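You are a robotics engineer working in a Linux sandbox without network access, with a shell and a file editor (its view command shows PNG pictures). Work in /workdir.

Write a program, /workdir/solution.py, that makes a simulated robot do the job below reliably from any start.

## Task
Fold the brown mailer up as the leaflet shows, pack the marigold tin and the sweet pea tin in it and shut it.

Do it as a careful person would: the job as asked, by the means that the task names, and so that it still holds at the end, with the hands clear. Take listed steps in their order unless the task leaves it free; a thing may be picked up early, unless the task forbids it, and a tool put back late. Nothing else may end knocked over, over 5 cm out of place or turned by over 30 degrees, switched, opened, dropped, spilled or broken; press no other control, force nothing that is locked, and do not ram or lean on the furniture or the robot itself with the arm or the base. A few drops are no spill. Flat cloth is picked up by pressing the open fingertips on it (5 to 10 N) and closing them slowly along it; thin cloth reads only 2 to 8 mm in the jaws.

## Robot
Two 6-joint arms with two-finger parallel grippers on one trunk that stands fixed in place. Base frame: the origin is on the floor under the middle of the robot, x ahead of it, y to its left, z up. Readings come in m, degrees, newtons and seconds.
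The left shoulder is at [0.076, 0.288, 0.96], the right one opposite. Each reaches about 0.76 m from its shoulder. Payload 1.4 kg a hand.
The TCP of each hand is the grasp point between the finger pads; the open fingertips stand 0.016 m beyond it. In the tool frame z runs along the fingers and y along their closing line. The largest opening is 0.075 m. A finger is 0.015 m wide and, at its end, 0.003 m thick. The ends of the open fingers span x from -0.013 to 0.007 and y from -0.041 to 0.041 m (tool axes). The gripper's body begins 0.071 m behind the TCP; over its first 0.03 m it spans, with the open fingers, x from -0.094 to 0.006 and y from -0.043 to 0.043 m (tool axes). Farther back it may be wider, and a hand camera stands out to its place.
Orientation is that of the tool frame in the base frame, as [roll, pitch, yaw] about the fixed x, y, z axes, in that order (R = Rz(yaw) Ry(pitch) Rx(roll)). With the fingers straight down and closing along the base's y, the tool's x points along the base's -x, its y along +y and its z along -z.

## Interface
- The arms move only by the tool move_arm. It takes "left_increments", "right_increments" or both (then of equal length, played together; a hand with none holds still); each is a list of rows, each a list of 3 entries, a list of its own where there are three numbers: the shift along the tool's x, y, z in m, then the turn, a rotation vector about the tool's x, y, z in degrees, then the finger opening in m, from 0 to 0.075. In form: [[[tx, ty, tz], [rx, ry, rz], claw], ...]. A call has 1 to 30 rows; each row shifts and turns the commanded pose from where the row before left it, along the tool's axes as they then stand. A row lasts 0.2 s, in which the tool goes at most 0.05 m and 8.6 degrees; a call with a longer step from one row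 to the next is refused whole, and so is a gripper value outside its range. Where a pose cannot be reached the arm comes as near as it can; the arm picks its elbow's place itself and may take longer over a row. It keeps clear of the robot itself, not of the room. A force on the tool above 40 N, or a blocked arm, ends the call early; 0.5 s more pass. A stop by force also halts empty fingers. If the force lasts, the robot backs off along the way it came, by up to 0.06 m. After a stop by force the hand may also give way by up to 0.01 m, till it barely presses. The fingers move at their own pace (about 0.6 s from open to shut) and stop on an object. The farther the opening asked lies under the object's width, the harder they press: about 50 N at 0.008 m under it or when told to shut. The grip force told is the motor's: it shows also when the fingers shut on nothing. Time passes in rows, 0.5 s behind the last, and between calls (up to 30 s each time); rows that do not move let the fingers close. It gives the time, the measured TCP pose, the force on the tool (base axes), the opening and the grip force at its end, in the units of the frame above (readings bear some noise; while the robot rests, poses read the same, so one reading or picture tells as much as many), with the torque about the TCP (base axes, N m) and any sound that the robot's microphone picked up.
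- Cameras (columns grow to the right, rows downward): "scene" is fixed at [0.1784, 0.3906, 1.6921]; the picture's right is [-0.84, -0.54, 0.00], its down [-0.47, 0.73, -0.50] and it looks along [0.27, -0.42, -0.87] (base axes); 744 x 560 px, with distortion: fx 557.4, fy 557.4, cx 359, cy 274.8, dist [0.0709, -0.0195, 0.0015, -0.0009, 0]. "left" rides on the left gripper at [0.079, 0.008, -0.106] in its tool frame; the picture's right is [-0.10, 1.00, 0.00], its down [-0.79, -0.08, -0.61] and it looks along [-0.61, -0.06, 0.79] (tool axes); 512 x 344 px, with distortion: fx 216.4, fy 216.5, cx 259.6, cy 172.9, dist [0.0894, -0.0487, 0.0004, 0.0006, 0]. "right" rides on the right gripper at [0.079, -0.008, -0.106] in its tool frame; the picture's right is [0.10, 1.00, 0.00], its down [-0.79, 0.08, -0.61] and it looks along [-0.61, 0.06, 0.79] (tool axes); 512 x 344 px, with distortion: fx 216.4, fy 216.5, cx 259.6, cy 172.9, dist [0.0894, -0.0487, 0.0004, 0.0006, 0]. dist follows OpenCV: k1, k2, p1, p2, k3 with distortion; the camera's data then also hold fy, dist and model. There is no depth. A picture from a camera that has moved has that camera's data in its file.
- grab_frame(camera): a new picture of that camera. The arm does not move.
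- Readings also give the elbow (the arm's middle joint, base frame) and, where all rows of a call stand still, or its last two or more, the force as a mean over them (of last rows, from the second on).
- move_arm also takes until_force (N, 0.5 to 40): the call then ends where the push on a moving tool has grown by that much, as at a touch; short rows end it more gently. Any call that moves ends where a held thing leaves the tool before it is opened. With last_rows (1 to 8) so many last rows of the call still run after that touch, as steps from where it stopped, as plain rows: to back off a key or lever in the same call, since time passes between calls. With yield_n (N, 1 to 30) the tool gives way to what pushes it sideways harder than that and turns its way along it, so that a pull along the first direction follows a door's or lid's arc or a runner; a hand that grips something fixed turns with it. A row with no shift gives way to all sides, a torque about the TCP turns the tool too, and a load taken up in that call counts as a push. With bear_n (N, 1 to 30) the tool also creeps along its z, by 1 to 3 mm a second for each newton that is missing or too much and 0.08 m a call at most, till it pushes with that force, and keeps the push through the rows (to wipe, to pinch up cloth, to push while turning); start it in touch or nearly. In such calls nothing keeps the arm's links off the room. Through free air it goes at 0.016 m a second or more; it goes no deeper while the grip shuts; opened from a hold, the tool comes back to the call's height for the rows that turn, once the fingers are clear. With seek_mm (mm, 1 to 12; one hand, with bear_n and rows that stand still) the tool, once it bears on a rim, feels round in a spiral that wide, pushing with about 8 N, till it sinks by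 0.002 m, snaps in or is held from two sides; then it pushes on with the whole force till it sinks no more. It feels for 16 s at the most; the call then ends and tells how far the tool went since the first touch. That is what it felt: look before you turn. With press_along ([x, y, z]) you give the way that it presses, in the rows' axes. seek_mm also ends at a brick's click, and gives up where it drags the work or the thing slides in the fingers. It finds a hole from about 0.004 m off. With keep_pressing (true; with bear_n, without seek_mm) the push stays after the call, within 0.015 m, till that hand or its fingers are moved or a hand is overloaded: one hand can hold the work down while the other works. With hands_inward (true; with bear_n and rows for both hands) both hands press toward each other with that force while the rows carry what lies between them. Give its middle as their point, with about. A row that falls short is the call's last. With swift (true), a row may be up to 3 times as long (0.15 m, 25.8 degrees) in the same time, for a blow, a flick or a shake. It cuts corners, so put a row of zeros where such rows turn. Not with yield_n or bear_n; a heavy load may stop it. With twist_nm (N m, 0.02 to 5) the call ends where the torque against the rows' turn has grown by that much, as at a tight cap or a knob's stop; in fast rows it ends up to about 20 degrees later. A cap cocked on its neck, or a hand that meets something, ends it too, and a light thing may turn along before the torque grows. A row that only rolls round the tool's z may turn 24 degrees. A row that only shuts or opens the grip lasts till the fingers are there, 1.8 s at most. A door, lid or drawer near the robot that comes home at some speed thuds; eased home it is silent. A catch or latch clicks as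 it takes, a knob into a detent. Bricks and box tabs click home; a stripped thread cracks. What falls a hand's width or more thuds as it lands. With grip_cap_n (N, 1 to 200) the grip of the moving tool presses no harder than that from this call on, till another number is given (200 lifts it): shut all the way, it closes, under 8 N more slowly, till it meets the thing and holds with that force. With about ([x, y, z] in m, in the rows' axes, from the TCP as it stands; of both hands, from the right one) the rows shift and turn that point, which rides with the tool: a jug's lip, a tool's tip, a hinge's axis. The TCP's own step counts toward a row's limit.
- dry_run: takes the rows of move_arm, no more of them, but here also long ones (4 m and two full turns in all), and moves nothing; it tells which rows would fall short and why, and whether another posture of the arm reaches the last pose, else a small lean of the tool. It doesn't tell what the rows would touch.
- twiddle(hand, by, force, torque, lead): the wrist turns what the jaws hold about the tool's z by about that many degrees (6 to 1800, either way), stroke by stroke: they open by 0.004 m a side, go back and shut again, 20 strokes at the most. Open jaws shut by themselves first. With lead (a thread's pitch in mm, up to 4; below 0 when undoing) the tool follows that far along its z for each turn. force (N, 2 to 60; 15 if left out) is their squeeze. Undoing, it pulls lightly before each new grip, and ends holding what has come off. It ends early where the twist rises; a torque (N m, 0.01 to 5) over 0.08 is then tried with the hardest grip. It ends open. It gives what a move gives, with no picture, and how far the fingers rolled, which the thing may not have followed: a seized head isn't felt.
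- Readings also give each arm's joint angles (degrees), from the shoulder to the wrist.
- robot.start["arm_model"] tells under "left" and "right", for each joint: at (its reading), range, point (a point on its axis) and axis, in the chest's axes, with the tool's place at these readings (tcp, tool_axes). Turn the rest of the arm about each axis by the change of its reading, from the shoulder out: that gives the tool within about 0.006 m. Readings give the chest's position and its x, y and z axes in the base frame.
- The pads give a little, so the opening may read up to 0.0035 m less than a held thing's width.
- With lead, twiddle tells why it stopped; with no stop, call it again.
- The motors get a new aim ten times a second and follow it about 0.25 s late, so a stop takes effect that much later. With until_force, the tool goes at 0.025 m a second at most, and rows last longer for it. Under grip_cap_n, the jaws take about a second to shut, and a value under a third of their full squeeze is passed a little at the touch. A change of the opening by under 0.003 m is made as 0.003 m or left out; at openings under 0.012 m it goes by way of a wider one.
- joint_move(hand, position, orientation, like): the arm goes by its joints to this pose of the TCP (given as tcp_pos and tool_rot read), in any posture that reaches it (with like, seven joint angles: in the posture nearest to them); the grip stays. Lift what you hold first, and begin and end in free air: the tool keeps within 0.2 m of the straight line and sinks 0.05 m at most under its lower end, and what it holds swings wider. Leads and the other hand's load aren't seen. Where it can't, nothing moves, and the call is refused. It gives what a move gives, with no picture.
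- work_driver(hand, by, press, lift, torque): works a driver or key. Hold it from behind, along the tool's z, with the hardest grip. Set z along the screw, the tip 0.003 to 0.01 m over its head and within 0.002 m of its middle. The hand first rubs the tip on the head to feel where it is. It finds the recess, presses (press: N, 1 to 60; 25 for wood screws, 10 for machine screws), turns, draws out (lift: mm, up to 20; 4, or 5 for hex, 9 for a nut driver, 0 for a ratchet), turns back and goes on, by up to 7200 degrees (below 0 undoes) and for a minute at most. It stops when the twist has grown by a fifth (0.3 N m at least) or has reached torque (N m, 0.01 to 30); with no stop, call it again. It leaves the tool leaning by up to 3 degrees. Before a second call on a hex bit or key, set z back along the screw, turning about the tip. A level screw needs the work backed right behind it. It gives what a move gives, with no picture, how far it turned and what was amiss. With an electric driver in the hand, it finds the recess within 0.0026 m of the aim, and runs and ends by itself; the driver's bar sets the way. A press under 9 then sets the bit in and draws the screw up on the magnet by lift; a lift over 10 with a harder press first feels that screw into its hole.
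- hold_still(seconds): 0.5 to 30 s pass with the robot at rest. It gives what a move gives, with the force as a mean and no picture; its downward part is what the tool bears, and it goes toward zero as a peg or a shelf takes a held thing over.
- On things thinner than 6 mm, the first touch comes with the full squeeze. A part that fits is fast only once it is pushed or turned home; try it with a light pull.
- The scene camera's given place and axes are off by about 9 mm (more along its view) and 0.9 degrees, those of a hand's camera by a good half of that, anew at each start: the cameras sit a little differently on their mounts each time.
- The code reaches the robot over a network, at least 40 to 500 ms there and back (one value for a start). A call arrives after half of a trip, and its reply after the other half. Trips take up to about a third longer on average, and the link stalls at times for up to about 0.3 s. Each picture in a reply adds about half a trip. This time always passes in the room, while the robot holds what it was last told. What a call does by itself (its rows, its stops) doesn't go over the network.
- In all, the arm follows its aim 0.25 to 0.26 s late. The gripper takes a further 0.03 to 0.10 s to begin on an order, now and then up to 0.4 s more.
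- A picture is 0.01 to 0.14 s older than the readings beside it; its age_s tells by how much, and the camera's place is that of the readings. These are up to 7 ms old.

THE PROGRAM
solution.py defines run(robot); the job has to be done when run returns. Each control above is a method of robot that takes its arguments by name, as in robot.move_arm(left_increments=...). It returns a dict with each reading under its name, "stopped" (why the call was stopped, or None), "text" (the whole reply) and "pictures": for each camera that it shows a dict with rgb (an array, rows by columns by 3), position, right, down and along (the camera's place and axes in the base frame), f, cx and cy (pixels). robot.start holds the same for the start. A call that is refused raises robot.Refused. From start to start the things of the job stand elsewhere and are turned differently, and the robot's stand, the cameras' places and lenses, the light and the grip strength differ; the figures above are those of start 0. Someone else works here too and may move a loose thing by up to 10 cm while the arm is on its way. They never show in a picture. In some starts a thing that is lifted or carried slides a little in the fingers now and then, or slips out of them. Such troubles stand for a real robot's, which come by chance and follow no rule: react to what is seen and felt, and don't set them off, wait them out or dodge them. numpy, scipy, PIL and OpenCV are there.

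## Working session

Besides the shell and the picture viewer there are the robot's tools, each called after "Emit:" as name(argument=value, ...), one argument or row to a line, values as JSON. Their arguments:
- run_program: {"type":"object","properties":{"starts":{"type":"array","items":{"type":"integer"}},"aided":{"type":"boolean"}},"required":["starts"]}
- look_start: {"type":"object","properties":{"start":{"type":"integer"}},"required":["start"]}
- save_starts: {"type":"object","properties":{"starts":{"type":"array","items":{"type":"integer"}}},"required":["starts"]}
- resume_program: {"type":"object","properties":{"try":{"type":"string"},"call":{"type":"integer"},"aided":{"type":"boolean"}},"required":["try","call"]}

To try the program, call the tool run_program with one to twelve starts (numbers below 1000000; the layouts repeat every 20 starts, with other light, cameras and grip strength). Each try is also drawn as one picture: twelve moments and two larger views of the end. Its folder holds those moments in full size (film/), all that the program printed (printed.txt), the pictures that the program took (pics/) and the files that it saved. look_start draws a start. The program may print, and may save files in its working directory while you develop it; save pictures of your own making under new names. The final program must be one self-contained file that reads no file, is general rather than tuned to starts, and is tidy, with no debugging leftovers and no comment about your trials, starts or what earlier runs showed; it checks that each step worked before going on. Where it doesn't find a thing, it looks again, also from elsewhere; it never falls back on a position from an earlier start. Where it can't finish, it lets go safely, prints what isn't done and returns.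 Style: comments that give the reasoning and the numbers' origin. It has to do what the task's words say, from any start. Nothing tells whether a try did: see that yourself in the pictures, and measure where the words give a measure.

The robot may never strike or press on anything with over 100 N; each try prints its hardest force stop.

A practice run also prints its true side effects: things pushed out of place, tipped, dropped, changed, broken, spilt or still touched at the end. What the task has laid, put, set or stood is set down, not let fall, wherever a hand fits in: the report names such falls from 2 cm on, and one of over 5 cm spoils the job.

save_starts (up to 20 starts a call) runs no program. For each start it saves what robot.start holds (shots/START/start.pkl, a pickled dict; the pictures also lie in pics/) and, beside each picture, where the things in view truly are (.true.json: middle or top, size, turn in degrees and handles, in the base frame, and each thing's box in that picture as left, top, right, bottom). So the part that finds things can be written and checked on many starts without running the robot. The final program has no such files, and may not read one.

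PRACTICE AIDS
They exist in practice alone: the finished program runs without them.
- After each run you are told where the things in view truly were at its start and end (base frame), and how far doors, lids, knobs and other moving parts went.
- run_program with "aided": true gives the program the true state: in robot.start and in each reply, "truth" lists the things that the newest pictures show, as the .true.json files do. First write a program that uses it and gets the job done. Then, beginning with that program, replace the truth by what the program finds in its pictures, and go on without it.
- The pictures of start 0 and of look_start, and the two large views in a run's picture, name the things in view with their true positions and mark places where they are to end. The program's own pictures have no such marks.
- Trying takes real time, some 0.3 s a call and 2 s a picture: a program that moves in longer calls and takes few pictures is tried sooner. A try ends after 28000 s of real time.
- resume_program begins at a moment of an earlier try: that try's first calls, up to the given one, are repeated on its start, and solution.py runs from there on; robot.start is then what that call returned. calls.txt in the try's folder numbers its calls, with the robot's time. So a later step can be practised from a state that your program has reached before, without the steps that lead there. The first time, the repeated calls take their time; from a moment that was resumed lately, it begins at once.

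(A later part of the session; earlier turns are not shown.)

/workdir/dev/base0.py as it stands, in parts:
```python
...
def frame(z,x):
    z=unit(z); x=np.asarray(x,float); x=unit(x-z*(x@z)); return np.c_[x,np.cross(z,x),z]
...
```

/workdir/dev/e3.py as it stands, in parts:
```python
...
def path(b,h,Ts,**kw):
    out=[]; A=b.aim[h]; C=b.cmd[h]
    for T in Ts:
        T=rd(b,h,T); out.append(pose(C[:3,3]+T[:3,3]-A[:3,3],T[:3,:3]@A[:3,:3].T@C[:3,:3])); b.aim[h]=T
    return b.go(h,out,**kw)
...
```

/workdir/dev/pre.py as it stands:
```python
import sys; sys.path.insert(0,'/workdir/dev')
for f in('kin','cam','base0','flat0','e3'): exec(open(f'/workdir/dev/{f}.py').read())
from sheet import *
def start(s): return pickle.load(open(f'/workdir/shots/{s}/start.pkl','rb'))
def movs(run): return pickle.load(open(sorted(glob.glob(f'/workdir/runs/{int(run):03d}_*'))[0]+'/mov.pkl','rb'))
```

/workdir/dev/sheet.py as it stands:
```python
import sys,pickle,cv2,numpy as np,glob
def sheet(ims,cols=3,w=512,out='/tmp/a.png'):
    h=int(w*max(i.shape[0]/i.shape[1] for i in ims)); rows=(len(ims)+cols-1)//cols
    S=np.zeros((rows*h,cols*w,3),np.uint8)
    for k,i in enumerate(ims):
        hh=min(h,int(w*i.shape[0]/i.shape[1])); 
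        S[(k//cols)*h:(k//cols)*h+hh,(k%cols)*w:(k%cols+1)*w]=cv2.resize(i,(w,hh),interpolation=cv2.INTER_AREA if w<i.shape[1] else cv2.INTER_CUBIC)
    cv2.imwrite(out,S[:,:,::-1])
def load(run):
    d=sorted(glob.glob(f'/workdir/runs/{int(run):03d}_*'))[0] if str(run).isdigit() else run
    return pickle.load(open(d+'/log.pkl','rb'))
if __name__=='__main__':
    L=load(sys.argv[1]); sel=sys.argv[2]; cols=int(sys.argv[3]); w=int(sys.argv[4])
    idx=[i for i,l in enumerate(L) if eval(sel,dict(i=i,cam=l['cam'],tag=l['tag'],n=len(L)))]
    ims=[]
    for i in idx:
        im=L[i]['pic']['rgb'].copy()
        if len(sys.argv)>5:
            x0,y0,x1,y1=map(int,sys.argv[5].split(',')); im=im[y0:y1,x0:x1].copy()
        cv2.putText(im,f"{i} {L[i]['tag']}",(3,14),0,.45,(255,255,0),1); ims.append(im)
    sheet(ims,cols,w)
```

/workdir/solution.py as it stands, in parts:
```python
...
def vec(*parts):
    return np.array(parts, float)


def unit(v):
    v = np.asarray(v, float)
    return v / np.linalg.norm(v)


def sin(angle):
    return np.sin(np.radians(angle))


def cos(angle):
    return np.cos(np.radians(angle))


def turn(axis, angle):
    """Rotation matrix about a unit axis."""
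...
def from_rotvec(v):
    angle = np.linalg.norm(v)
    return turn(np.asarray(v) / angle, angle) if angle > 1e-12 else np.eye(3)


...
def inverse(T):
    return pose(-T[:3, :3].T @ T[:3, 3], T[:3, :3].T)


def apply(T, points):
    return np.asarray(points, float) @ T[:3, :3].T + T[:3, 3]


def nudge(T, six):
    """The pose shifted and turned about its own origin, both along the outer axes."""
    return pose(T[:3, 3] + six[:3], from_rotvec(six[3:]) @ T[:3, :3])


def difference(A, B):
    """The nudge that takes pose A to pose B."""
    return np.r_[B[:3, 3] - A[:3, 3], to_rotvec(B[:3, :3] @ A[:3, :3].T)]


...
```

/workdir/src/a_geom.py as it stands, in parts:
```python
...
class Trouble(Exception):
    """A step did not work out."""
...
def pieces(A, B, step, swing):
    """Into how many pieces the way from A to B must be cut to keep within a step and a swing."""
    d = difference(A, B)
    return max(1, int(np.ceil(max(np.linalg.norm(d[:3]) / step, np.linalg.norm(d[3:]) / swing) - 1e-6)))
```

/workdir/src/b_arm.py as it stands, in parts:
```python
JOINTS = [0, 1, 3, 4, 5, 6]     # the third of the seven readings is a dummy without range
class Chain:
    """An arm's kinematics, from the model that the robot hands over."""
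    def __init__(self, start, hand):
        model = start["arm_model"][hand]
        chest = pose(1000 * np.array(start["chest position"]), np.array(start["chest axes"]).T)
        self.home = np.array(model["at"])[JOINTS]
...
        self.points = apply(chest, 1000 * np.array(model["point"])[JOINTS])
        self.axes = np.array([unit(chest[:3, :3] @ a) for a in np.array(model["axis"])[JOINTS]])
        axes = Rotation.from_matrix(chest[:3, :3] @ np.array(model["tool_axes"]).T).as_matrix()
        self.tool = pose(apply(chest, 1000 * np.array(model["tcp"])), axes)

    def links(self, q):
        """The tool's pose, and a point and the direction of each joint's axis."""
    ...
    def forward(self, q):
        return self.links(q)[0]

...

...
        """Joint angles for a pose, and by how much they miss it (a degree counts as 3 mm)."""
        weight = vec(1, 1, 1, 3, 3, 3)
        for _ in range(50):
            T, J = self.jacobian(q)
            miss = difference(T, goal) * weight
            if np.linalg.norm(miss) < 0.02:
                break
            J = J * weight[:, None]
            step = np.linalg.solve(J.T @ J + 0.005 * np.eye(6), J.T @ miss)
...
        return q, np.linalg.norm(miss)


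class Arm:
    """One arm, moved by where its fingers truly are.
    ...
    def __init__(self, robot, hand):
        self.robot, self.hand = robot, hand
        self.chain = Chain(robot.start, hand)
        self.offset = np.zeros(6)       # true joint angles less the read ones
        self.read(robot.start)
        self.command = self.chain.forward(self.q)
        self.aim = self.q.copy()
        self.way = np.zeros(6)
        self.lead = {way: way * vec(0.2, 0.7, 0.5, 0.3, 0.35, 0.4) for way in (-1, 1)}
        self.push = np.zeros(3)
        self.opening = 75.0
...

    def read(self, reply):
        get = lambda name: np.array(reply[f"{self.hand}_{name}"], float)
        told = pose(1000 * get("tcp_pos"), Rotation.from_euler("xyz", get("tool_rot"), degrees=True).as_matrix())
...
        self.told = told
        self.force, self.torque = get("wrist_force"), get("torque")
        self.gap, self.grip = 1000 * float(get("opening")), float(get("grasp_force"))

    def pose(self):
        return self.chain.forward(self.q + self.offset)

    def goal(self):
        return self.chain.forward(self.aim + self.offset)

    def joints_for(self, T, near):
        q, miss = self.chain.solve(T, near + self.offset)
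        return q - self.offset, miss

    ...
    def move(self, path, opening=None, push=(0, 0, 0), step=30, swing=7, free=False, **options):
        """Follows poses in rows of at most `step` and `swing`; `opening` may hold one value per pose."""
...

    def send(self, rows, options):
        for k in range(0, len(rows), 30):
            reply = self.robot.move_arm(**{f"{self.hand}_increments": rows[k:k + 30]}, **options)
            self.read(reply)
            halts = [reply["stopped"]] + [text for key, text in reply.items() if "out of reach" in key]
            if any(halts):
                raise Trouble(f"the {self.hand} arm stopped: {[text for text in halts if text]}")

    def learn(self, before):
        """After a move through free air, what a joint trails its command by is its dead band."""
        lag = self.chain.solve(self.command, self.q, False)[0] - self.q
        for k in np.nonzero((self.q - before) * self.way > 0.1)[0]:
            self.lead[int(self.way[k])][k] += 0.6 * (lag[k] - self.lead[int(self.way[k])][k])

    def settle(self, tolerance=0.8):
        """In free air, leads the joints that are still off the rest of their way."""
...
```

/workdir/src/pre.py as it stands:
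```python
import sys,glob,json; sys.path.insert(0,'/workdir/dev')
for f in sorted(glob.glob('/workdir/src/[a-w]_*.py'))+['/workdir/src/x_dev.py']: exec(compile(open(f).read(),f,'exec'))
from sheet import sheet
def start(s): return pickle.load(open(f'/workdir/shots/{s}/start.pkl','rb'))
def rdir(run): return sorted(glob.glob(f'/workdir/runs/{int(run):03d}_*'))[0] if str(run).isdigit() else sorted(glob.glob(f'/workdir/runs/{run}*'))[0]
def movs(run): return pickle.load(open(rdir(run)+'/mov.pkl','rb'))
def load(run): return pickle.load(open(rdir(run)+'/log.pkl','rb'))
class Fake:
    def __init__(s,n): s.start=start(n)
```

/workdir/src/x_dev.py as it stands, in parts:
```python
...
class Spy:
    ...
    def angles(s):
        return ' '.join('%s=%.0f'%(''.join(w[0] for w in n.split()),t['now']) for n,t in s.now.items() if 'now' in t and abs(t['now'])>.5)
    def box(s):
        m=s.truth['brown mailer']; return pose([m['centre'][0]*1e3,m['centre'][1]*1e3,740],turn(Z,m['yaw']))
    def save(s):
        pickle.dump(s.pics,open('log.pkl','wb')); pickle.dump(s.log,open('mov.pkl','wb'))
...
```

```bash
cd /workdir/src && python3 - <<'E'
s=open('b_arm.py').read()
s=s.replace('''self.limits = np.array(model["range"])[JOINTS]''','''self.limits = np.array(model["range"])[JOINTS] + [4, -4]      # the robot stops some degrees short''')
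s=s.replace('''        self.q = self.chain.solve(told, get("joint angles")[JOINTS])[0]     # finer than the joints' readings
''','''        self.q = self.chain.solve(told, get("joint angles")[JOINTS], False)[0]      # finer than the joints' readings
''')
s=s.replace('def solve(self, goal, q):','def solve(self, goal, q, bounded=True):')
s=s.replace('''            q = np.clip(q + step * min(1, 20 / abs(step).max()), *self.limits.T)
''','''            q = q + step * min(1, 20 / abs(step).max())
            q = np.clip(q, *self.limits.T) if bounded else q
''')
s=s.replace('self.chain.solve(self.command, self.q)[0]','self.chain.solve(self.command, self.q, False)[0]')
s=s.replace('''        self.opening = 75.0

''','''        self.opening = 75.0
        self.mount = inverse(self.told) @ camera_pose(robot.start["pictures"][hand])

''')
open('b_arm.py','w').write(s)
E
cat > c_model.py <<'E'
TABLE = 740.0       # height of the table top
CARD = 1.6          # thickness of the card


def mirrored(outline):
    return [(-u, v) for u, v in outline[::-1]]


def blank_panels():
    """Name -> (parent, a point of the crease, the crease's axis, outline), all in the flat blank.

    The box's frame has u along the long side (to the right, seen from the front), v from the front
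    toward the lid and w up; its origin is on the table under the middle of the floor.
    """
    notch = [(10 * cos(a), -105.4 + 10 * sin(a)) for a in range(180, -1, -45)]
    tuck = [(75, 209.8), (75, 240), (70, 251.5), (57, 257)]
    panels = {
        "floor": (None, None, None, [(-85.7, -53.5), (85.7, -53.5), (85.7, 53.5), (-85.7, 53.5)]),
        "front": ("floor", (0, -53.5), -X, [(83.4, -105.4), (83.4, -53.5), (-83.4, -53.5), (-83.4, -105.4)] + notch),
        "back": ("floor", (0, 53.5), X, [(-83.4, 53.5), (83.4, 53.5), (83.4, 105.4), (-83.4, 105.4)]),
        "lid": ("back", (0, 105.4), X, [(-78, 105.4), (78, 105.4), (78, 209.8), (-78, 209.8)]),
        "tuck": ("lid", (0, 209.8), X, tuck + mirrored(tuck)),
    }
    ear = [(83.4, 56), (130, 56), (133, 58), (133, 88.5), (110, 103), (83.4, 105)]
    right = {
        "back ear": ("back", 83.4, ear),
        "front ear": ("front", 83.4, [(u, -v) for u, v in ear[::-1]]),
        "outer": ("floor", 85.7, [(85.7, -54.5), (137.8, -54.5), (137.8, 54.5), (85.7, 54.5)]),
        "top": ("{} outer", 137.8, [(137.8, -53), (142.7, -52), (142.7, 52), (137.8, 53)]),
        "inner": ("{} top", 142.7, [(142.7, -51.5), (193, -49.5), (193, 49.5), (142.7, 51.5)]),
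        "wing": ("lid", 78, [(78, 108), (85, 110), (95, 115.5), (108, 128), (122.5, 152), (122.5, 191), (78, 205.5)]),
    }
    for side, sign in (("right", 1), ("left", -1)):
        for name, (parent, u, outline) in right.items():
            panels[f"{side} {name}"] = (parent.format(side), (sign * u, 0), -sign * Y,
                                        outline if sign > 0 else mirrored(outline))
    return panels


PANELS = blank_panels()


def panel_poses(angles):
    """Where each panel's part of the flat blank is taken by these fold angles (missing ones are flat)."""
    poses = {}
    for name, (parent, point, axis, _) in PANELS.items():
        if parent is None:
            poses[name] = np.eye(4)
        else:
            R, p = turn(axis, angles.get(name, 0)), vec(*point, CARD / 2)
            poses[name] = poses[parent] @ pose(p - R @ p, R)
    return poses


def corners(name):
    outline = np.array(PANELS[name][3], float)
    return np.c_[outline, np.full(len(outline), CARD / 2)]


E
cat > d_cam.py <<'E'
def camera_pose(picture):
    axes = np.c_[picture["right"], picture["down"], picture["along"]]
    return pose(1000 * np.array(picture["position"]), Rotation.from_matrix(axes).as_matrix())


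def project(picture, camera, points):
    local = (np.asarray(points, float) - camera[:3, 3]) @ camera[:3, :3]
    depth = np.maximum(local[..., 2], 1)
    x, y = local[..., 0] / depth, local[..., 1] / depth
    k1, k2, p1, p2, k3 = picture["dist"]
    r2 = np.minimum(x * x + y * y, 2.2)       # beyond the picture's corners the polynomial would fold back
    radial = 1 + r2 * (k1 + r2 * (k2 + r2 * k3))
    xd = x * radial + 2 * p1 * x * y + p2 * (r2 + 2 * x * x)
    yd = y * radial + p1 * (r2 + 2 * y * y) + 2 * p2 * x * y
    return np.stack([picture["f"] * xd + picture["cx"], picture["fy"] * yd + picture["cy"]], -1)


E
cat > e_flat.py <<'E'
def flat_outline():
    """Points on the flat blank's rim, and the way out at each."""
    half = [(10, -105.4), (83.5, -105.4), (110, -103), (133, -88.5), (133, -58), (137.8, -54), (142.7, -51.5),
            (193, -49.5), (193, 49.5), (142.7, 51.5), (137.8, 54), (133, 58), (133, 88.5), (110, 103), (83.5, 105),
            (85, 110), (95, 115.5), (108, 128), (122.5, 152), (122.5, 191), (80, 205), (78, 209.8), (75, 210),
            (75, 240), (70, 251.5), (57, 257)]
    rim = np.array(half + mirrored(half))
    points, normals = [], []
    for a, b in zip(rim, np.roll(rim, -1, 0)):
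        length, t = np.linalg.norm(b - a), unit(b - a)
        for s in np.arange(2, length - 2, 3) if length >= 8 else []:
            points.append(vec(*(a + t * s), CARD))
            normals.append(vec(t[1], -t[0], 0))
    return np.array(points), np.array(normals)


def brownness(picture):
    rgb = cv2.GaussianBlur(picture["rgb"].astype(np.float32), (0, 0), 0.7)
    return (rgb[..., 0] - rgb[..., 2]) / (rgb.sum(2) + 30), rgb.max(2)


def fit_flat(picture, camera, reaches=(25, 15, 8, 4, 3, 3)):
    """The camera's pose in the flat blank's frame, the number of rim points used and their median miss."""
    brown, bright = brownness(picture)
    points, normals = flat_outline()
    guess = camera
    for reach in reaches:
        at = project(picture, camera, points)
        along = project(picture, camera, points + np.cross(Z, normals)) - at
        out = np.c_[along[:, 1], -along[:, 0]] / (np.linalg.norm(along, axis=1)[:, None] + 1e-9)
        out *= np.sign(((project(picture, camera, points + normals) - at) * out).sum(1))[:, None]
        steps = np.arange(-reach - 2, reach + 2.01, 0.25)
        line = (at[:, None] + steps[None, :, None] * out[:, None]).transpose(2, 0, 1)[::-1]
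        profile, light = map_coordinates(brown, line, order=1, cval=np.nan), map_coordinates(bright, line, order=1)
        drop = np.nan_to_num(profile[:, :-8] - profile[:, 8:])
        drop[np.minimum(light[:, :-8], light[:, 8:]) < 70] = 0
        good = drop.max(1) > 0.05
        found = at + steps[4:-4][drop.argmax(1)][:, None] * out

        def misses(x):
            moved = nudge(camera, x)
            return np.r_[((project(picture, moved, points[good]) - found[good]) * out[good]).sum(1),
                         difference(guess, moved) / vec(20, 20, 20, 6, 6, 6)]

        best = least_squares(misses, np.zeros(6), loss="cauchy", f_scale=max(0.5, reach / 6), x_scale=[3, 3, 3, 1, 1, 1])
        camera = nudge(camera, best.x)
    return camera, good.sum(), np.median(abs(best.fun))


def fingertip_marks(gap):
    """The fingertips' corners that stand highest in the hand camera's picture, in the tool's frame."""
    return np.array([[6.2, side * (gap / 2 + 1.2), 16] for side in (-1, 1)])


def find_fingertip(picture, near):
    grey = picture["rgb"].astype(np.float32).mean(2)
    x, y = np.round(near).astype(int)
    patch = cv2.resize(grey[y - 16:y + 26, x - 16:x + 16], None, fx=4, fy=4, interpolation=cv2.INTER_CUBIC)
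    dark = patch < (np.percentile(patch[-24:], 12) + np.median(patch[:24])) / 2
    labels = cv2.connectedComponents(dark.astype(np.uint8))[1]
    if not labels[-1].any():
        return near
    finger = labels == np.bincount(labels[-1][labels[-1] > 0]).argmax()
    top = np.argmax(finger.sum(1) >= 6)
    return vec(x - 16 + (np.nonzero(finger[top:top + 6])[1].mean() + 0.5) / 4 - 0.5, y - 16 + top / 4 - 0.5)


def placed(x, y, yaw):
    return pose(vec(x, y, TABLE), turn(Z, yaw))


def placement(T):
    return vec(T[0, 3], T[1, 3], np.degrees(np.arctan2(T[1, 0], T[0, 0])))


def calibrate(arms, views, boxes, touches):
    """Fits joint offsets, camera mounts and the blank's places to all views of the flat blank."""
    def unpack(x):
        offsets = {arm: x[12 * k:12 * k + 6] for k, arm in enumerate(arms)}
        mounts = {arm: nudge(arm.given_mount, x[12 * k + 6:12 * k + 12]) for k, arm in enumerate(arms)}
        return offsets, mounts, [placed(*p) for p in x[12 * len(arms):].reshape(-1, 3)]

    def misses(x):
        offsets, mounts, places = unpack(x)
        out = [x[:12 * len(arms)] / np.tile([1.5, 1.5, 1.5, 2.5, 2.5, 2.5, 4, 4, 4, 0.7, 0.7, 0.7], len(arms))]
        for view in views:
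            arm = view["arm"]
            seen = places[view["place"]] @ view["camera"] @ inverse(mounts[arm])
            out.append(difference(arm.chain.forward(view["q"] + offsets[arm]), seen) / vec(1, 1, 1, 0.3, 0.3, 0.3))
            out.append((project(view["picture"], mounts[arm], fingertip_marks(view["gap"])) - view["tips"]).ravel() / 1.5)
        for arm, q, height in touches:
            out.append([(apply(arm.chain.forward(q + offsets[arm]), 16 * Z)[2] - height) / 0.3])
        return np.concatenate(out)

    first = [np.r_[arm.offset, difference(arm.given_mount, arm.mount)] for arm in arms]
    best = least_squares(misses, np.concatenate(first + [placement(box) for box in boxes]), loss="soft_l1", f_scale=2)
    offsets, mounts, places = unpack(best.x)
    for arm in arms:
        arm.offset, arm.mount = offsets[arm], mounts[arm]
    return places, best.fun


E
sed -i 's/        self.mount = inverse(self.told) @ camera_pose(robot.start\["pictures"\]\[hand\])/        self.mount = self.given_mount = inverse(self.told) @ camera_pose(robot.start["pictures"][hand])/' b_arm.py
cat >> x_dev.py <<'E'
def hand(yaw=0, lean=(0,0)):
    return from_rotvec([-lean[1],lean[0],0])@turn(Z,yaw)@np.diag([-1.,1,-1])
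def tip(p,R,pt=(0,0,16)): return pose(np.array(p,float)-R@np.array(pt,float),R)
def checkpoint(R,name,obj):
    arms={h:{k:v for k,v in a.__dict__.items() if k not in('robot','chain')}|{'chain':a.chain.__dict__} for h,a in R.arms.items()}
    pickle.dump(dict(n=R.n,arms=arms,obj=obj,truth=R.truth),open('ck_%s.pkl'%name,'wb')); print('CK',name,R.n)
def restore(robot):
    ck=pickle.loads(zlib.decompress(base64.b64decode(CK))); R=Spy(robot); R.n=ck['n']; R.truth={**ck['truth'],**R.truth}
    for h,d in ck['arms'].items():
        a=Arm.__new__(Arm); a.__dict__.update(d); a.robot=R; a.chain=Chain.__new__(Chain); a.chain.__dict__.update(d['chain']); R.arms[h]=a
    return R,ck['obj']
def snap(R,cam,tag=''):
    R.tag=tag; return R.grab_frame(camera=cam)['pictures'][cam]
E
cat > /workdir/ck.py <<'E'
import sys,glob,base64,zlib,pickle
d=sorted(glob.glob('/workdir/runs/%03d_*%s'%(int(sys.argv[1]),sys.argv[3] if len(sys.argv)>3 else '')))[0]; b=open(d+'/ck_%s.pkl'%sys.argv[2],'rb').read()
open('/workdir/src/y_ck.py','w').write('CK=%r\n'%base64.b64encode(zlib.compress(b)).decode()); print(d,pickle.loads(b)['n'])
E
cat > t2.py <<'E'
def run(robot):
    R=Spy(robot); A={h:Arm(R,h) for h in('left','right')}; R.arms=A
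    try:
        M=R.box(); views=[]; touches=[]; c=M[:3,3]
        for h,a in A.items():
            s=1 if h=='left' else -1
            r=R.joint_move(hand=h,position=[.3,s*.4,.92],orientation=[180,0,180]); a.read(r); a.command=pose([300,s*400,920],hand()); a.aim=a.chain.solve(a.command,a.q)[0]
        for h,a in A.items():
            s=1 if h=='left' else -1
            tw=unit(a.chain.points[0][:2]-c[:2]); sd=vec(-tw[1],tw[0])
            for p,z,yaw,lean in(((0,0),90,0,tw*5),((0,60),50,-70,tw*10+sd*25),((80,0),50,70,tw*10-sd*25),((20,0),50,0,tw*35),((-30,100),50,-40,tw*0),((100,60),40,30,tw*10)):
                T=tip(c+vec(p[0],s*p[1],z),hand(yaw-(0 if s>0 else -20),lean))
                if a.joints_for(T,a.aim)[1]>1: print('unreach',h,p); continue
                a.move(T,free=True); pic=snap(R,h,'cal')
                C,n,e=fit_flat(pic,inverse(M)@a.pose()@a.mount)
                views.append(dict(arm=a,q=a.q,camera=C,place=0,picture=pic,gap=a.gap,tips=np.array([find_fingertip(pic,x) for x in project(pic,a.mount,fingertip_marks(a.gap))])))
                (M,),res=calibrate(list(A.values()),views,[M],touches); a.aim=a.q.copy() if 0 else a.aim
                print(h,n,round(e,2),end='; ')
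            a.move(M@tip((0,0,12),M[:3,:3].T@hand(0,tw*0)),opening=0,free=True); a.settle()
            a.move(M@tip((0,0,1.6),M[:3,:3].T@hand(0,tw*0)),push=vec(0,0,-5),step=3)
            print('touch',apply(inverse(M)@a.pose(),16*Z),a.force)
            touches.append((a,a.q,TABLE+CARD)); (M,),res=calibrate(list(A.values()),views,[M],touches)
            print(a.offset,difference(a.given_mount,a.mount),placement(M))
            a.move(nudge(a.goal(),vec(0,0,80,0,0,0)),opening=75)
            a.move(pose([300,s*400,920],hand()),free=True)
        print(res[24:24+10*len(views)].reshape(-1,10)*vec(1,1,1,.3,.3,.3,1.5,1.5,1.5,1.5),res[-2:]*.3)
        checkpoint(R,'cal',M)
    finally: R.save()
E
cat > /workdir/mk.sh <<'E'
#!/bin/bash
cd /workdir/src; cat [a-w]_*.py x_dev.py "$@" > ../solution.py
E
/workdir/mk.sh t2.py
```

```text
(no output)
```

Emit:
run_program(
  starts=[17],
  aided=true,
)

```text
start 17: the program crashed; ended at 46 s after 26 calls; force stops 0; side effects: none; picture: runs/017_start17/film.png
truly, at the start (base frame, m): brown mailer middle [0.356, 0.076, 0.741], turned -77.0 degrees; marigold tin middle [0.4, -0.254, 0.764], turned -82.0 degrees; brown mailer inside top [0.36, 0.076, 0.742], turned -77.0 degrees; sweet pea tin middle [0.49, -0.235, 0.764], turned -74.0 degrees; brown mailer front wall middle [0.279, 0.058, 0.741], turned to 0.0 degrees (shut 90.0, open 0.0); brown mailer left front ear middle [0.256, 0.162, 0.741], turned to -0.0 degrees (shut 90.0, open 0.0); brown mailer left outer wall middle [0.331, 0.185, 0.741], turned to -0.0 degrees (shut 90.0, open 0.0); brown mailer left wall top middle [0.324, 0.212, 0.741], turned to 0.0 degrees (shut 90.0, open 0.0); brown mailer back wall middle [0.434, 0.094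, 0.741], turned to -0.0 degrees (shut 90.0, open 0.0); brown mailer left back ear middle [0.408, 0.197, 0.741], turned to 0.0 degrees (shut 90.0, open 0.0); brown mailer right front ear middle [0.304, -0.046, 0.741], turned to -0.0 degrees (shut 90.0, open 0.0); brown mailer right outer wall middle [0.381, -0.034, 0.741], turned to -0.0 degrees (shut 90.0, open 0.0); brown mailer left inner wall middle [0.318, 0.239, 0.741], turned to 0.0 degrees (shut 90.0, open 0.0); seed tin board middle [0.445, -0.244, 0.745], turned -78.0 degrees; brown mailer right wall top middle [0.388, -0.061, 0.741], turned to 0.0 degrees (shut 90.0, open 0.0); brown mailer right back ear middle [0.456, -0.011, 0.741], turned to 0.0 degrees (shut 90.0, open 0.0)
truly, at the end (base frame, m): brown mailer middle [0.356, 0.079, 0.741], turned -77.0 degrees; marigold tin middle [0.4, -0.254, 0.764], turned -82.0 degrees; brown mailer inside top [0.36, 0.08, 0.742], turned -77.0 degrees; sweet pea tin middle [0.49, -0.235, 0.764], turned -74.0 degrees; brown mailer right outer wall middle [0.381, -0.03, 0.741], turned to 0.0 degrees (shut 90.0, open 0.0); brown mailer right front ear middle [0.304, -0.042, 0.741], turned to 0.0 degrees (shut 90.0, open 0.0); brown mailer right wall top middle [0.388, -0.058, 0.741], turned to 0.0 degrees (shut 90.0, open 0.0); brown mailer front wall middle [0.279, 0.061, 0.741], turned to 0.1 degrees (shut 90.0, open 0.0); brown mailer right back ear middle [0.456, -0.007, 0.741], turned to 0.0 degrees (shut 90.0, open 0.0); brown mailer back wall middle [0.434, 0.097, 0.741], turned to 0.0 degrees (shut 90.0, open 0.0); brown mailer right inner wall middle [0.394, -0.085, 0.741], turned to -0.0 degrees (shut 90.0, open 0.0); brown mailer left outer wall middle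 [0.331, 0.188, 0.741], turned to 0.0 degrees (shut 90.0, open 0.0); brown mailer right lid wing middle [0.534, 0.021, 0.741], turned to 0.0 degrees (shut 90.0, open 0.0); brown mailer left front ear middle [0.256, 0.166, 0.741], turned to 0.0 degrees (shut 90.0, open 0.0); brown mailer lid middle [0.51, 0.114, 0.741], turned to -0.0 degrees (shut 90.0, open 0.0); brown mailer left back ear middle [0.408, 0.2, 0.741], turned to 0.0 degrees (shut 90.0, open 0.0)
truly, parts that move: brown mailer front wall turns from 90 (shut) to 0 (open) degrees: 0 at the start, 0 to 0.1 on the way, 0.1 at the end; brown mailer left front ear turns from 90 (shut) to 0 (open) degrees: -0 at the start, -0 to -0 on the way, 0 at the end; brown mailer left outer wall turns from 90 (shut) to 0 (open) degrees: -0 at the start, -0 to -0 on the way, 0 at the end; brown mailer left wall top turns from 90 (shut) to 0 (open) degrees: 0 at the start, 0 to 0 on the way, 0 at the end; brown mailer back wall turns from 90 (shut) to 0 (open) degrees: -0 at the start, -0 to -0 on the way, 0 at the end; brown mailer left back ear turns from 90 (shut) to 0 (open) degrees: 0 at the start, 0 to 0 on the way, 0 at the end; brown mailer right front ear turns from 90 (shut) to 0 (open) degrees: -0 at the start, -0 to -0 on the way, 0 at the end; brown mailer right outer wall turns from 90 (shut) to 0 (open) degrees: -0 at the start, -0 to -0 on the way, 0 at the end
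left 279 0.46; left 179 0.25; left 141 0.27; left 237 0.26; left 184 0.26; left 168 0.25; touch [0.4 0.8 4.5] [-3.7  2.7  8.4]
[-0.  -0.6  0.3 -2.3  1.5  1.9] [ 1.7  1.3 -2.1 -0.1  0.4  0.1] [366.9  77.6 -76.5]
right 216 0.28; right 175 0.24; Traceback (most recent call last):
  File "<frozen runpy>", line 203, in _run_module_as_main
  File "<frozen runpy>", line 88, in _run_code
  File "solution.py", line 463, in run
    a.move(T,free=True); pic=snap(R,h,'cal')
    ~~~~~~^^^^^^^^^^^^^
  File "solution.py", line 198, in move
    raise Trouble(f"the {self.hand} arm cannot reach its place")
<run_path>.Trouble: the right arm cannot reach its place
```

```bash
cd /workdir/src && python3 - <<'E'
s=open('b_arm.py').read()
s=s.replace('''    def send(self, rows, options):''','''    def travel(self, T, opening=None):
        """Through free air by the joints, which stay within their ranges on the way."""
        q, miss = self.joints_for(T, self.chain.home)
        if miss > 1:
            raise Trouble(f"the {self.hand} arm cannot reach its place")
        count = pieces(self.goal(), T, 35, 6)
        self.move([self.chain.forward(self.offset + q_k) for q_k in np.linspace(self.aim, q, count + 1)[1:]],
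                  opening, step=45, swing=8, free=True)

    def send(self, rows, options):''')
open('b_arm.py','w').write(s)
s=open('e_flat.py').read()
s=s.replace("x[12 * k:12 * k + 6]","x[13 * k:13 * k + 6]").replace("x[12 * k + 6:12 * k + 12]","x[13 * k + 6:13 * k + 12]").replace("12 * len(arms)","13 * len(arms)").replace("0.7, 0.7, 0.7], len","0.7, 0.7, 0.7, 2], len")
s=s.replace("16 * Z)[2] - height","(16 + x[13 * arms.index(arm) + 12]) * Z)[2] - height").replace("arm.mount)] for arm in arms]","arm.mount), arm.extra] for arm in arms]")
s=s.replace("        arm.offset, arm.mount = offsets[arm], mounts[arm]\n","        arm.offset, arm.mount, arm.extra = offsets[arm], mounts[arm], best.x[13 * arms.index(arm) + 12]\n")
open('e_flat.py','w').write(s)
s=open('b_arm.py').read()
s=s.replace("        self.opening = 75.0\n","        self.opening = 75.0\n        self.extra = 0.0\n")
open('b_arm.py','w').write(s)
s=open('t2.py').read()
s=s.replace("a.move(T,free=True); pic","a.travel(T); pic").replace("a.joints_for(T,a.aim)","a.joints_for(T,a.chain.home)")
s=s.replace("a.move(M@tip((0,0,12),M[:3,:3].T@hand(0,tw*0)),opening=0,free=True); a.settle()","a.travel(M@tip((0,0,40),M[:3,:3].T@hand()),opening=0); a.move(M@tip((0,0,12),M[:3,:3].T@hand(0,tw*0)),free=True); a.settle()")
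s=s.replace("a.move(nudge(a.goal(),vec(0,0,80,0,0,0)),opening=75)","a.move(nudge(a.goal(),vec(0,0,8,0,0,0)),step=4); a.move(nudge(a.goal(),vec(0,0,80,0,0,0)),opening=75)")
s=s.replace("a.move(pose([300,s*400,920],hand()),free=True)","a.travel(pose([300,s*400,920],hand()))").replace("res[24:24+","res[26:26+").replace("print(a.offset,","print(a.extra,a.offset,").replace("push=vec(0,0,-5)","push=vec(0,0,-3)")
s=s.replace("print(res[26:26+10*len(views)].reshape(-1,10)*vec(1,1,1,.3,.3,.3,1.5,1.5,1.5,1.5),res[-2:]*.3)","print(np.sqrt(((res[26:26+10*len(views)].reshape(-1,10)*vec(1,1,1,.3,.3,.3,1.5,1.5,1.5,1.5))**2).mean(0)),res[-2:]*.3); pickle.dump(([dict(v,arm=v['arm'].hand) for v in views],[(a.hand,q,z) for a,q,z in touches]),open('cal.pkl','wb'))")
open('t2.py','w').write(s)
E
/workdir/mk.sh t2.py
```

```text
(no output)
```

Emit:
run_program(
  starts=[17],
  aided=true,
)

```text
start 17: the program ran to its end; ended at 82 s after 46 calls; force stops 0; side effects: none; picture: runs/018_start17/film.png
truly, at the start (base frame, m): brown mailer middle [0.356, 0.076, 0.741], turned -77.0 degrees; marigold tin middle [0.4, -0.254, 0.764], turned -82.0 degrees; brown mailer inside top [0.36, 0.076, 0.742], turned -77.0 degrees; sweet pea tin middle [0.49, -0.235, 0.764], turned -74.0 degrees; brown mailer front wall middle [0.279, 0.058, 0.741], turned to 0.0 degrees (shut 90.0, open 0.0); brown mailer left front ear middle [0.256, 0.162, 0.741], turned to -0.0 degrees (shut 90.0, open 0.0); brown mailer left outer wall middle [0.331, 0.185, 0.741], turned to -0.0 degrees (shut 90.0, open 0.0); brown mailer left wall top middle [0.324, 0.212, 0.741], turned to 0.0 degrees (shut 90.0, open 0.0); brown mailer back wall middle [0.434, 0.094, 0.741], turned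 to -0.0 degrees (shut 90.0, open 0.0); brown mailer left back ear middle [0.408, 0.197, 0.741], turned to 0.0 degrees (shut 90.0, open 0.0); brown mailer right front ear middle [0.304, -0.046, 0.741], turned to -0.0 degrees (shut 90.0, open 0.0); brown mailer right outer wall middle [0.381, -0.034, 0.741], turned to -0.0 degrees (shut 90.0, open 0.0); brown mailer left inner wall middle [0.318, 0.239, 0.741], turned to 0.0 degrees (shut 90.0, open 0.0); seed tin board middle [0.445, -0.244, 0.745], turned -78.0 degrees; brown mailer right wall top middle [0.388, -0.061, 0.741], turned to 0.0 degrees (shut 90.0, open 0.0); brown mailer right back ear middle [0.456, -0.011, 0.741], turned to 0.0 degrees (shut 90.0, open 0.0)
truly, at the end (base frame, m): brown mailer middle [0.356, 0.076, 0.741], turned -77.0 degrees; marigold tin middle [0.4, -0.254, 0.764], turned -82.0 degrees; brown mailer inside top [0.36, 0.076, 0.742], turned -77.0 degrees; sweet pea tin middle [0.49, -0.235, 0.764], turned -74.0 degrees; brown mailer left inner wall middle [0.318, 0.239, 0.741], turned to -0.0 degrees (shut 90.0, open 0.0); seed tin board middle [0.445, -0.244, 0.745], turned -78.0 degrees; brown mailer left wall top middle [0.324, 0.212, 0.741], turned to -0.0 degrees (shut 90.0, open 0.0); brown mailer left outer wall middle [0.331, 0.185, 0.741], turned to 0.0 degrees (shut 90.0, open 0.0); brown mailer left back ear middle [0.408, 0.197, 0.741], turned to 0.0 degrees (shut 90.0, open 0.0); brown mailer left lid wing middle [0.49, 0.206, 0.741], turned to 0.0 degrees (shut 90.0, open 0.0); brown mailer right inner wall middle [0.394, -0.088, 0.741], turned to -0.0 degrees (shut 90.0, open 0.0); brown mailer right wall top middle [0.388, -0.061, 0.741], turned to -0.0 degrees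 (shut 90.0, open 0.0); brown mailer back wall middle [0.434, 0.094, 0.741], turned to -0.0 degrees (shut 90.0, open 0.0); brown mailer right front ear middle [0.304, -0.046, 0.741], turned to 0.0 degrees (shut 90.0, open 0.0); brown mailer front wall middle [0.279, 0.058, 0.741], turned to 0.0 degrees (shut 90.0, open 0.0); brown mailer right outer wall middle [0.382, -0.034, 0.741], turned to 0.0 degrees (shut 90.0, open 0.0)
truly, parts that move: brown mailer front wall turns from 90 (shut) to 0 (open) degrees: 0 at the start, 0 to 0 on the way, 0 at the end; brown mailer left front ear turns from 90 (shut) to 0 (open) degrees: -0 at the start, -0 to -0 on the way, 0 at the end; brown mailer left outer wall turns from 90 (shut) to 0 (open) degrees: -0 at the start, -0 to -0 on the way, 0 at the end; brown mailer left wall top turns from 90 (shut) to 0 (open) degrees: 0 at the start, 0 to 0 on the way, -0 at the end; brown mailer back wall turns from 90 (shut) to 0 (open) degrees: -0 at the start, -0 to -0 on the way, -0 at the end; brown mailer left back ear turns from 90 (shut) to 0 (open) degrees: 0 at the start, 0 to 0 on the way, 0 at the end; brown mailer right front ear turns from 90 (shut) to 0 (open) degrees: -0 at the start, -0 to -0 on the way, 0 at the end; brown mailer right outer wall turns from 90 (shut) to 0 (open) degrees: -0 at the start, -0 to -0 on the way, 0 at the end
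left 267 0.29; left 182 0.25; left 135 0.28; left 237 0.25; left 184 0.26; left 171 0.27; touch [-1.2 -0.   4.5] [-1.5  1.1  5.5]
2.315688729890434 [-0.  -0.9  0.4 -2.2  1.3  1.8] [ 1.   0.8 -1.  -0.3  0.4  0.2] [367.1  77.  -76.7]
right 232 0.27; right 173 0.24; right 178 0.26; right 236 0.26; right 234 0.27; right 181 0.25; touch [ 1.3 -0.8  2. ] [3.3 2.3 5.6]
0.2929834024990178 [-2.1  0.2 -0.   2.9  1.2 -1.5] [ 7.4 -0.7 -6.   0.2 -0.1 -0. ] [357.8  62.8 -78.9]
[0.9 1.1 1.  0.2 0.1 0.3 0.7 0.3 0.8 0.3] [0. 0.]
CK cal 46
```

```bash
cd /workdir; cat > /tmp/t.py <<'E'
exec(open('/workdir/src/pre.py').read())
np.set_printoptions(precision=2)
import os
data={}
if not os.path.exists('/tmp/caldata.pkl'):
  for run,s in(('011_start17',17),('011_start12',12)):
    L=load(run); A={h:Arm(Fake(s),h) for h in('left','right')}
    m=[t for t in L[0]['truth'] if t['name']=='brown mailer'][0]; M=placed(m['centre'][0]*1e3,m['centre'][1]*1e3,m['yaw'])
    for l in L:
        h=l['cam']
        if h=='scene': continue
        a=A[h]; a.read(l['state']); C,n,e=fit_flat(l['pic'],inverse(M)@a.pose()@a.mount)
        if n>80 and e<.4: data.setdefault((s,h),[]).append((a.q.copy(),M@C,a.chain.solve(pose(l['cmd'][h][:3,3]*1e3,l['cmd'][h][:3,:3]),a.q,False)[0]-a.q))
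  pickle.dump(data,open('/tmp/caldata.pkl','wb'))
data=pickle.load(open('/tmp/caldata.pkl','rb'))
def grav(ch,q):
    T,P,W=ch.links(q)
    ms=[(1.3,(P[1]+P[2])/2,1),(1.0,(P[2]+P[3])/2,2),(.45,P[4],3),(.4,P[5],4),(.7,apply(T,[0,0,-100]),5)]
    return np.array([sum(np.cross(p-P[i],[0,0,-9.81*m])@W[i]/1e3 for m,p,j in ms if j>=i) for i in range(6)])
for key,D in data.items():
    a=Arm(Fake(key[0]),key[1]); G=np.array([grav(a.chain,q) for q,C,d in D]); print(key,len(D),'G range',G.min(0),G.max(0))
    for name,use in(('off',[]),('flex',[0]),('bl_g',[1]),('bl_dir',[2]),('flex+blg',[0,1]),('scale',[3]),('base',[4]),('all',[0,1,2])):
        def f(x):
            out=[x[:6]/3,x[6:9]/5,x[9:12]/.7,x[12:14]/.5,x[14:15]/.3,x[15:]/1]; mt=nudge(a.given_mount,x[6:12]); E=x[15:].reshape(5,6)*np.isin(range(5),use)[:,None]
            for (q,C,d),g in zip(D,G):
                T=a.chain.forward(q+x[:6]+E[0]*g*vec(.3,.3,.3,1,1,1)+E[1]*np.tanh(g/.05)+E[2]*np.tanh(d/.1)+E[3]*(q-a.chain.home)/50)
                T=nudge(T,E[4]*vec(5,5,5,1,1,1))
                out.append(difference(T,nudge(C@inverse(mt),vec(x[12],x[13],0,0,0,x[14])))/vec(1,1,1,.3,.3,.3))
            return np.concatenate(out)
        r=least_squares(f,np.zeros(45),loss='soft_l1',max_nfev=15); e=r.fun[45:].reshape(-1,6)*vec(1,1,1,.3,.3,.3)
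        print('  %-9s'%name,np.sqrt((e**2).mean(0)),'off',r.x[:6],*[r.x[15:].reshape(5,6)[u] for u in use])
E
time python3 /tmp/t.py
```

```text
(17, 'left') 21 G range [ 0.    4.17  3.56 -0.53 -0.06 -0.15] [ 0.   12.8   5.43  0.99  0.56  0.07]
  off       [0.9  1.75 1.39 0.35 0.35 0.34] off [ 0.34 -0.65  1.01 -3.19  0.96  1.97]
  flex      [1.11 1.46 1.15 0.33 0.32 0.33] off [ 0.42 -2.78  1.84 -3.18  0.99  2.19] [ 0.    0.44 -0.03  0.63  0.32 -0.77]
  bl_g      [1.01 1.65 1.41 0.34 0.27 0.34] off [ 0.28 -0.6   0.75 -3.06  1.02  1.89] [ 0.   -0.07  0.08  0.15 -0.01 -0.22]
  bl_dir    [0.84 1.51 1.36 0.37 0.32 0.32] off [ 0.38 -0.69  0.92 -3.06  0.98  2.02] [-0.09  0.07  0.01 -0.11 -0.03  0.11]
  flex+blg  [1.19 1.41 1.12 0.32 0.3  0.34] off [ 0.42 -2.53  1.77 -3.21  1.06  2.11] [-0.    0.43 -0.11  0.47  0.5  -0.01] [ 0.   -0.22  0.17  0.09 -0.11 -0.23]
  scale     [1.17 1.37 1.08 0.35 0.33 0.31] off [ 0.56 -2.36  3.56 -4.56  0.95  2.1 ] [ 0.29  0.08 -1.06 -1.28 -0.17  0.15]
  base      [0.87 1.65 1.05 0.35 0.33 0.34] off [ 0.34 -0.02  0.72 -3.22  0.94  2.1 ] [-1.58  0.39  0.78 -0.16 -0.41 -0.52]
  all       [1.13 1.36 1.06 0.34 0.29 0.3 ] off [ 0.44 -2.46  1.73 -3.18  1.05  2.16] [ 0.    0.45 -0.15  0.32  0.39  0.  ] [ 0.   -0.22  0.17  0.11 -0.1  -0.22] [-0.04 -0.06 -0.02 -0.05 -0.05  0.14]
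(17, 'right') 24 G range [ 0.    6.89  4.32 -0.52 -0.38 -0.11] [ 0.   12.96  5.81  1.05  0.5   0.16]
  off       [1.73 1.38 1.33 0.31 0.4  0.45] off [-0.49  0.85 -0.89  3.06  1.77 -1.35]
  flex      [1.57 1.25 1.17 0.3  0.35 0.44] off [-0.48 -0.21 -0.05  3.17  1.74 -1.44] [ 0.    0.25 -0.61  0.78 -0.29 -0.16]
  bl_g      [1.63 1.3  1.32 0.31 0.38 0.44] off [-0.45  0.72 -0.91  3.12  1.75 -1.39] [-0.    0.08 -0.1   0.21 -0.03 -0.03]
  bl_dir    [1.24 1.39 1.33 0.32 0.39 0.44] off [-0.55  1.32 -1.41  3.1   1.77 -1.32] [-0.22  0.02  0.08  0.08 -0.02  0.01]
  flex+blg  [1.58 1.23 1.17 0.29 0.35 0.44] off [-0.43 -0.2   0.    3.12  1.77 -1.41] [-0.    0.25 -0.62  0.69 -0.59  0.02] [ 0.   -0.02  0.    0.05  0.11 -0.05]
  scale     [1.35 1.02 1.34 0.38 0.44 0.43] off [ 0.25  1.59 -2.48  3.54  1.72 -1.35] [-1.06  0.39  0.42 -0.35  0.18  0.17]
  base      [1.42 1.15 1.3  0.27 0.4  0.37] off [-0.52  1.09 -0.14  2.86  1.06 -0.89] [ 1.98  1.23  1.   -0.05 -1.17  0.67]
  all       [1.2  1.2  1.24 0.29 0.37 0.41] off [-0.47  0.61 -0.69  3.18  1.73 -1.33] [ 0.    0.15 -0.49  0.44 -1.04  0.1 ] [-0.    0.07 -0.08  0.11  0.17 -0.13] [-0.22  0.    0.07  0.07 -0.12 -0.  ]
(12, 'left') 28 G range [ 0.    5.98  3.45 -0.49 -0.21 -0.14] [ 0.   13.32  5.53  0.95  0.5   0.11]
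  off       [0.98 1.1  1.17 0.35 0.39 0.42] off [ 0.01 -0.27  0.76 -1.24  0.44  1.19]
  flex      [0.88 1.07 0.91 0.31 0.33 0.43] off [ 0.07 -1.62  1.24 -1.15  0.53  1.32] [-0.    0.32 -0.3   0.72  0.64 -0.48]
  bl_g      [0.95 1.08 1.17 0.32 0.33 0.42] off [-0.04 -0.27  0.49 -1.13  0.46  1.19] [-0.   -0.03  0.05  0.18  0.03 -0.03]
  bl_dir    [0.97 1.12 1.15 0.35 0.39 0.42] off [ 0.02 -0.27  0.72 -1.22  0.42  1.14] [-0.03  0.02  0.03 -0.   -0.01  0.03]
  flex+blg  [0.88 1.1  0.9  0.3  0.34 0.42] off [ 0.07 -1.46  1.15 -1.15  0.52  1.32] [-0.    0.32 -0.32  0.55  0.78 -0.16] [ 0.   -0.15  0.12  0.08 -0.04 -0.06]
  scale     [0.95 1.03 0.93 0.31 0.34 0.38] off [ 0.1  -0.72  1.09 -1.54  0.51  1.29] [-0.04  0.17 -0.39 -0.8  -0.24  0.22]
  base      [1.05 1.08 0.92 0.35 0.39 0.43] off [-0.22  0.28  0.3  -1.36  0.53  1.06] [-0.86 -0.08  0.59 -0.07  0.07  0.19]
  all       [0.88 1.09 0.9  0.31 0.32 0.42] off [ 0.07 -1.55  1.09 -1.12  0.47  1.21] [ 0.    0.36 -0.32  0.57  0.76 -0.12] [ 0.   -0.16  0.12  0.07 -0.04 -0.06] [-0.02 -0.02  0.03 -0.01 -0.01  0.05]
(12, 'right') 26 G range [ 0.    3.69  3.34 -0.58 -0.37 -0.13] [ 0.   12.59  5.35  0.84  0.52  0.16]
  off       [1.08 1.34 0.97 0.44 0.41 0.52] off [-1.14  0.41  0.25 -0.46 -2.11 -1.65]
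  flex      [1.   1.37 0.83 0.43 0.31 0.52] off [-1.17 -0.81 -0.1  -0.31 -2.14 -1.58] [ 0.    0.23  0.41  0.44  0.4  -0.05]
  bl_g      [0.97 1.34 1.05 0.45 0.32 0.53] off [-1.13  0.31  0.06 -0.25 -2.15 -1.63] [ 0.    0.03  0.01  0.22 -0.09  0.07]
  bl_dir    [1.07 1.19 0.97 0.45 0.4  0.52] off [-1.18  0.48  0.25 -0.51 -2.1  -1.71] [-0.14 -0.02 -0.07 -0.01  0.   -0.12]
  flex+blg  [0.99 1.35 0.83 0.42 0.3  0.53] off [-1.18 -0.66 -0.04 -0.28 -2.16 -1.59] [-0.    0.22  0.37  0.2   0.59 -0.12] [-0.   -0.07 -0.    0.13 -0.11  0.04]
  scale     [1.18 1.27 0.84 0.45 0.34 0.44] off [-1.16 -0.23  0.77 -0.8  -2.19 -1.71] [-0.01  0.02 -0.43 -0.64 -0.2   0.31]
  base      [0.95 1.17 0.89 0.41 0.35 0.4 ] off [-0.93  0.39  0.52 -0.66 -3.18 -1.03] [ 0.65 -0.79  0.3  -0.82 -0.88  0.63]
  all       [1.   1.23 0.85 0.42 0.3  0.51] off [-1.21 -0.63  0.08 -0.36 -2.18 -1.67] [-0.    0.24  0.27  0.18  0.6  -0.13] [-0.   -0.07  0.01  0.13 -0.09 -0.03] [-0.1  -0.06 -0.06  0.01 -0.01 -0.14]
real	1m14.151s
user	1m45.020s
sys	0m0.415s
```

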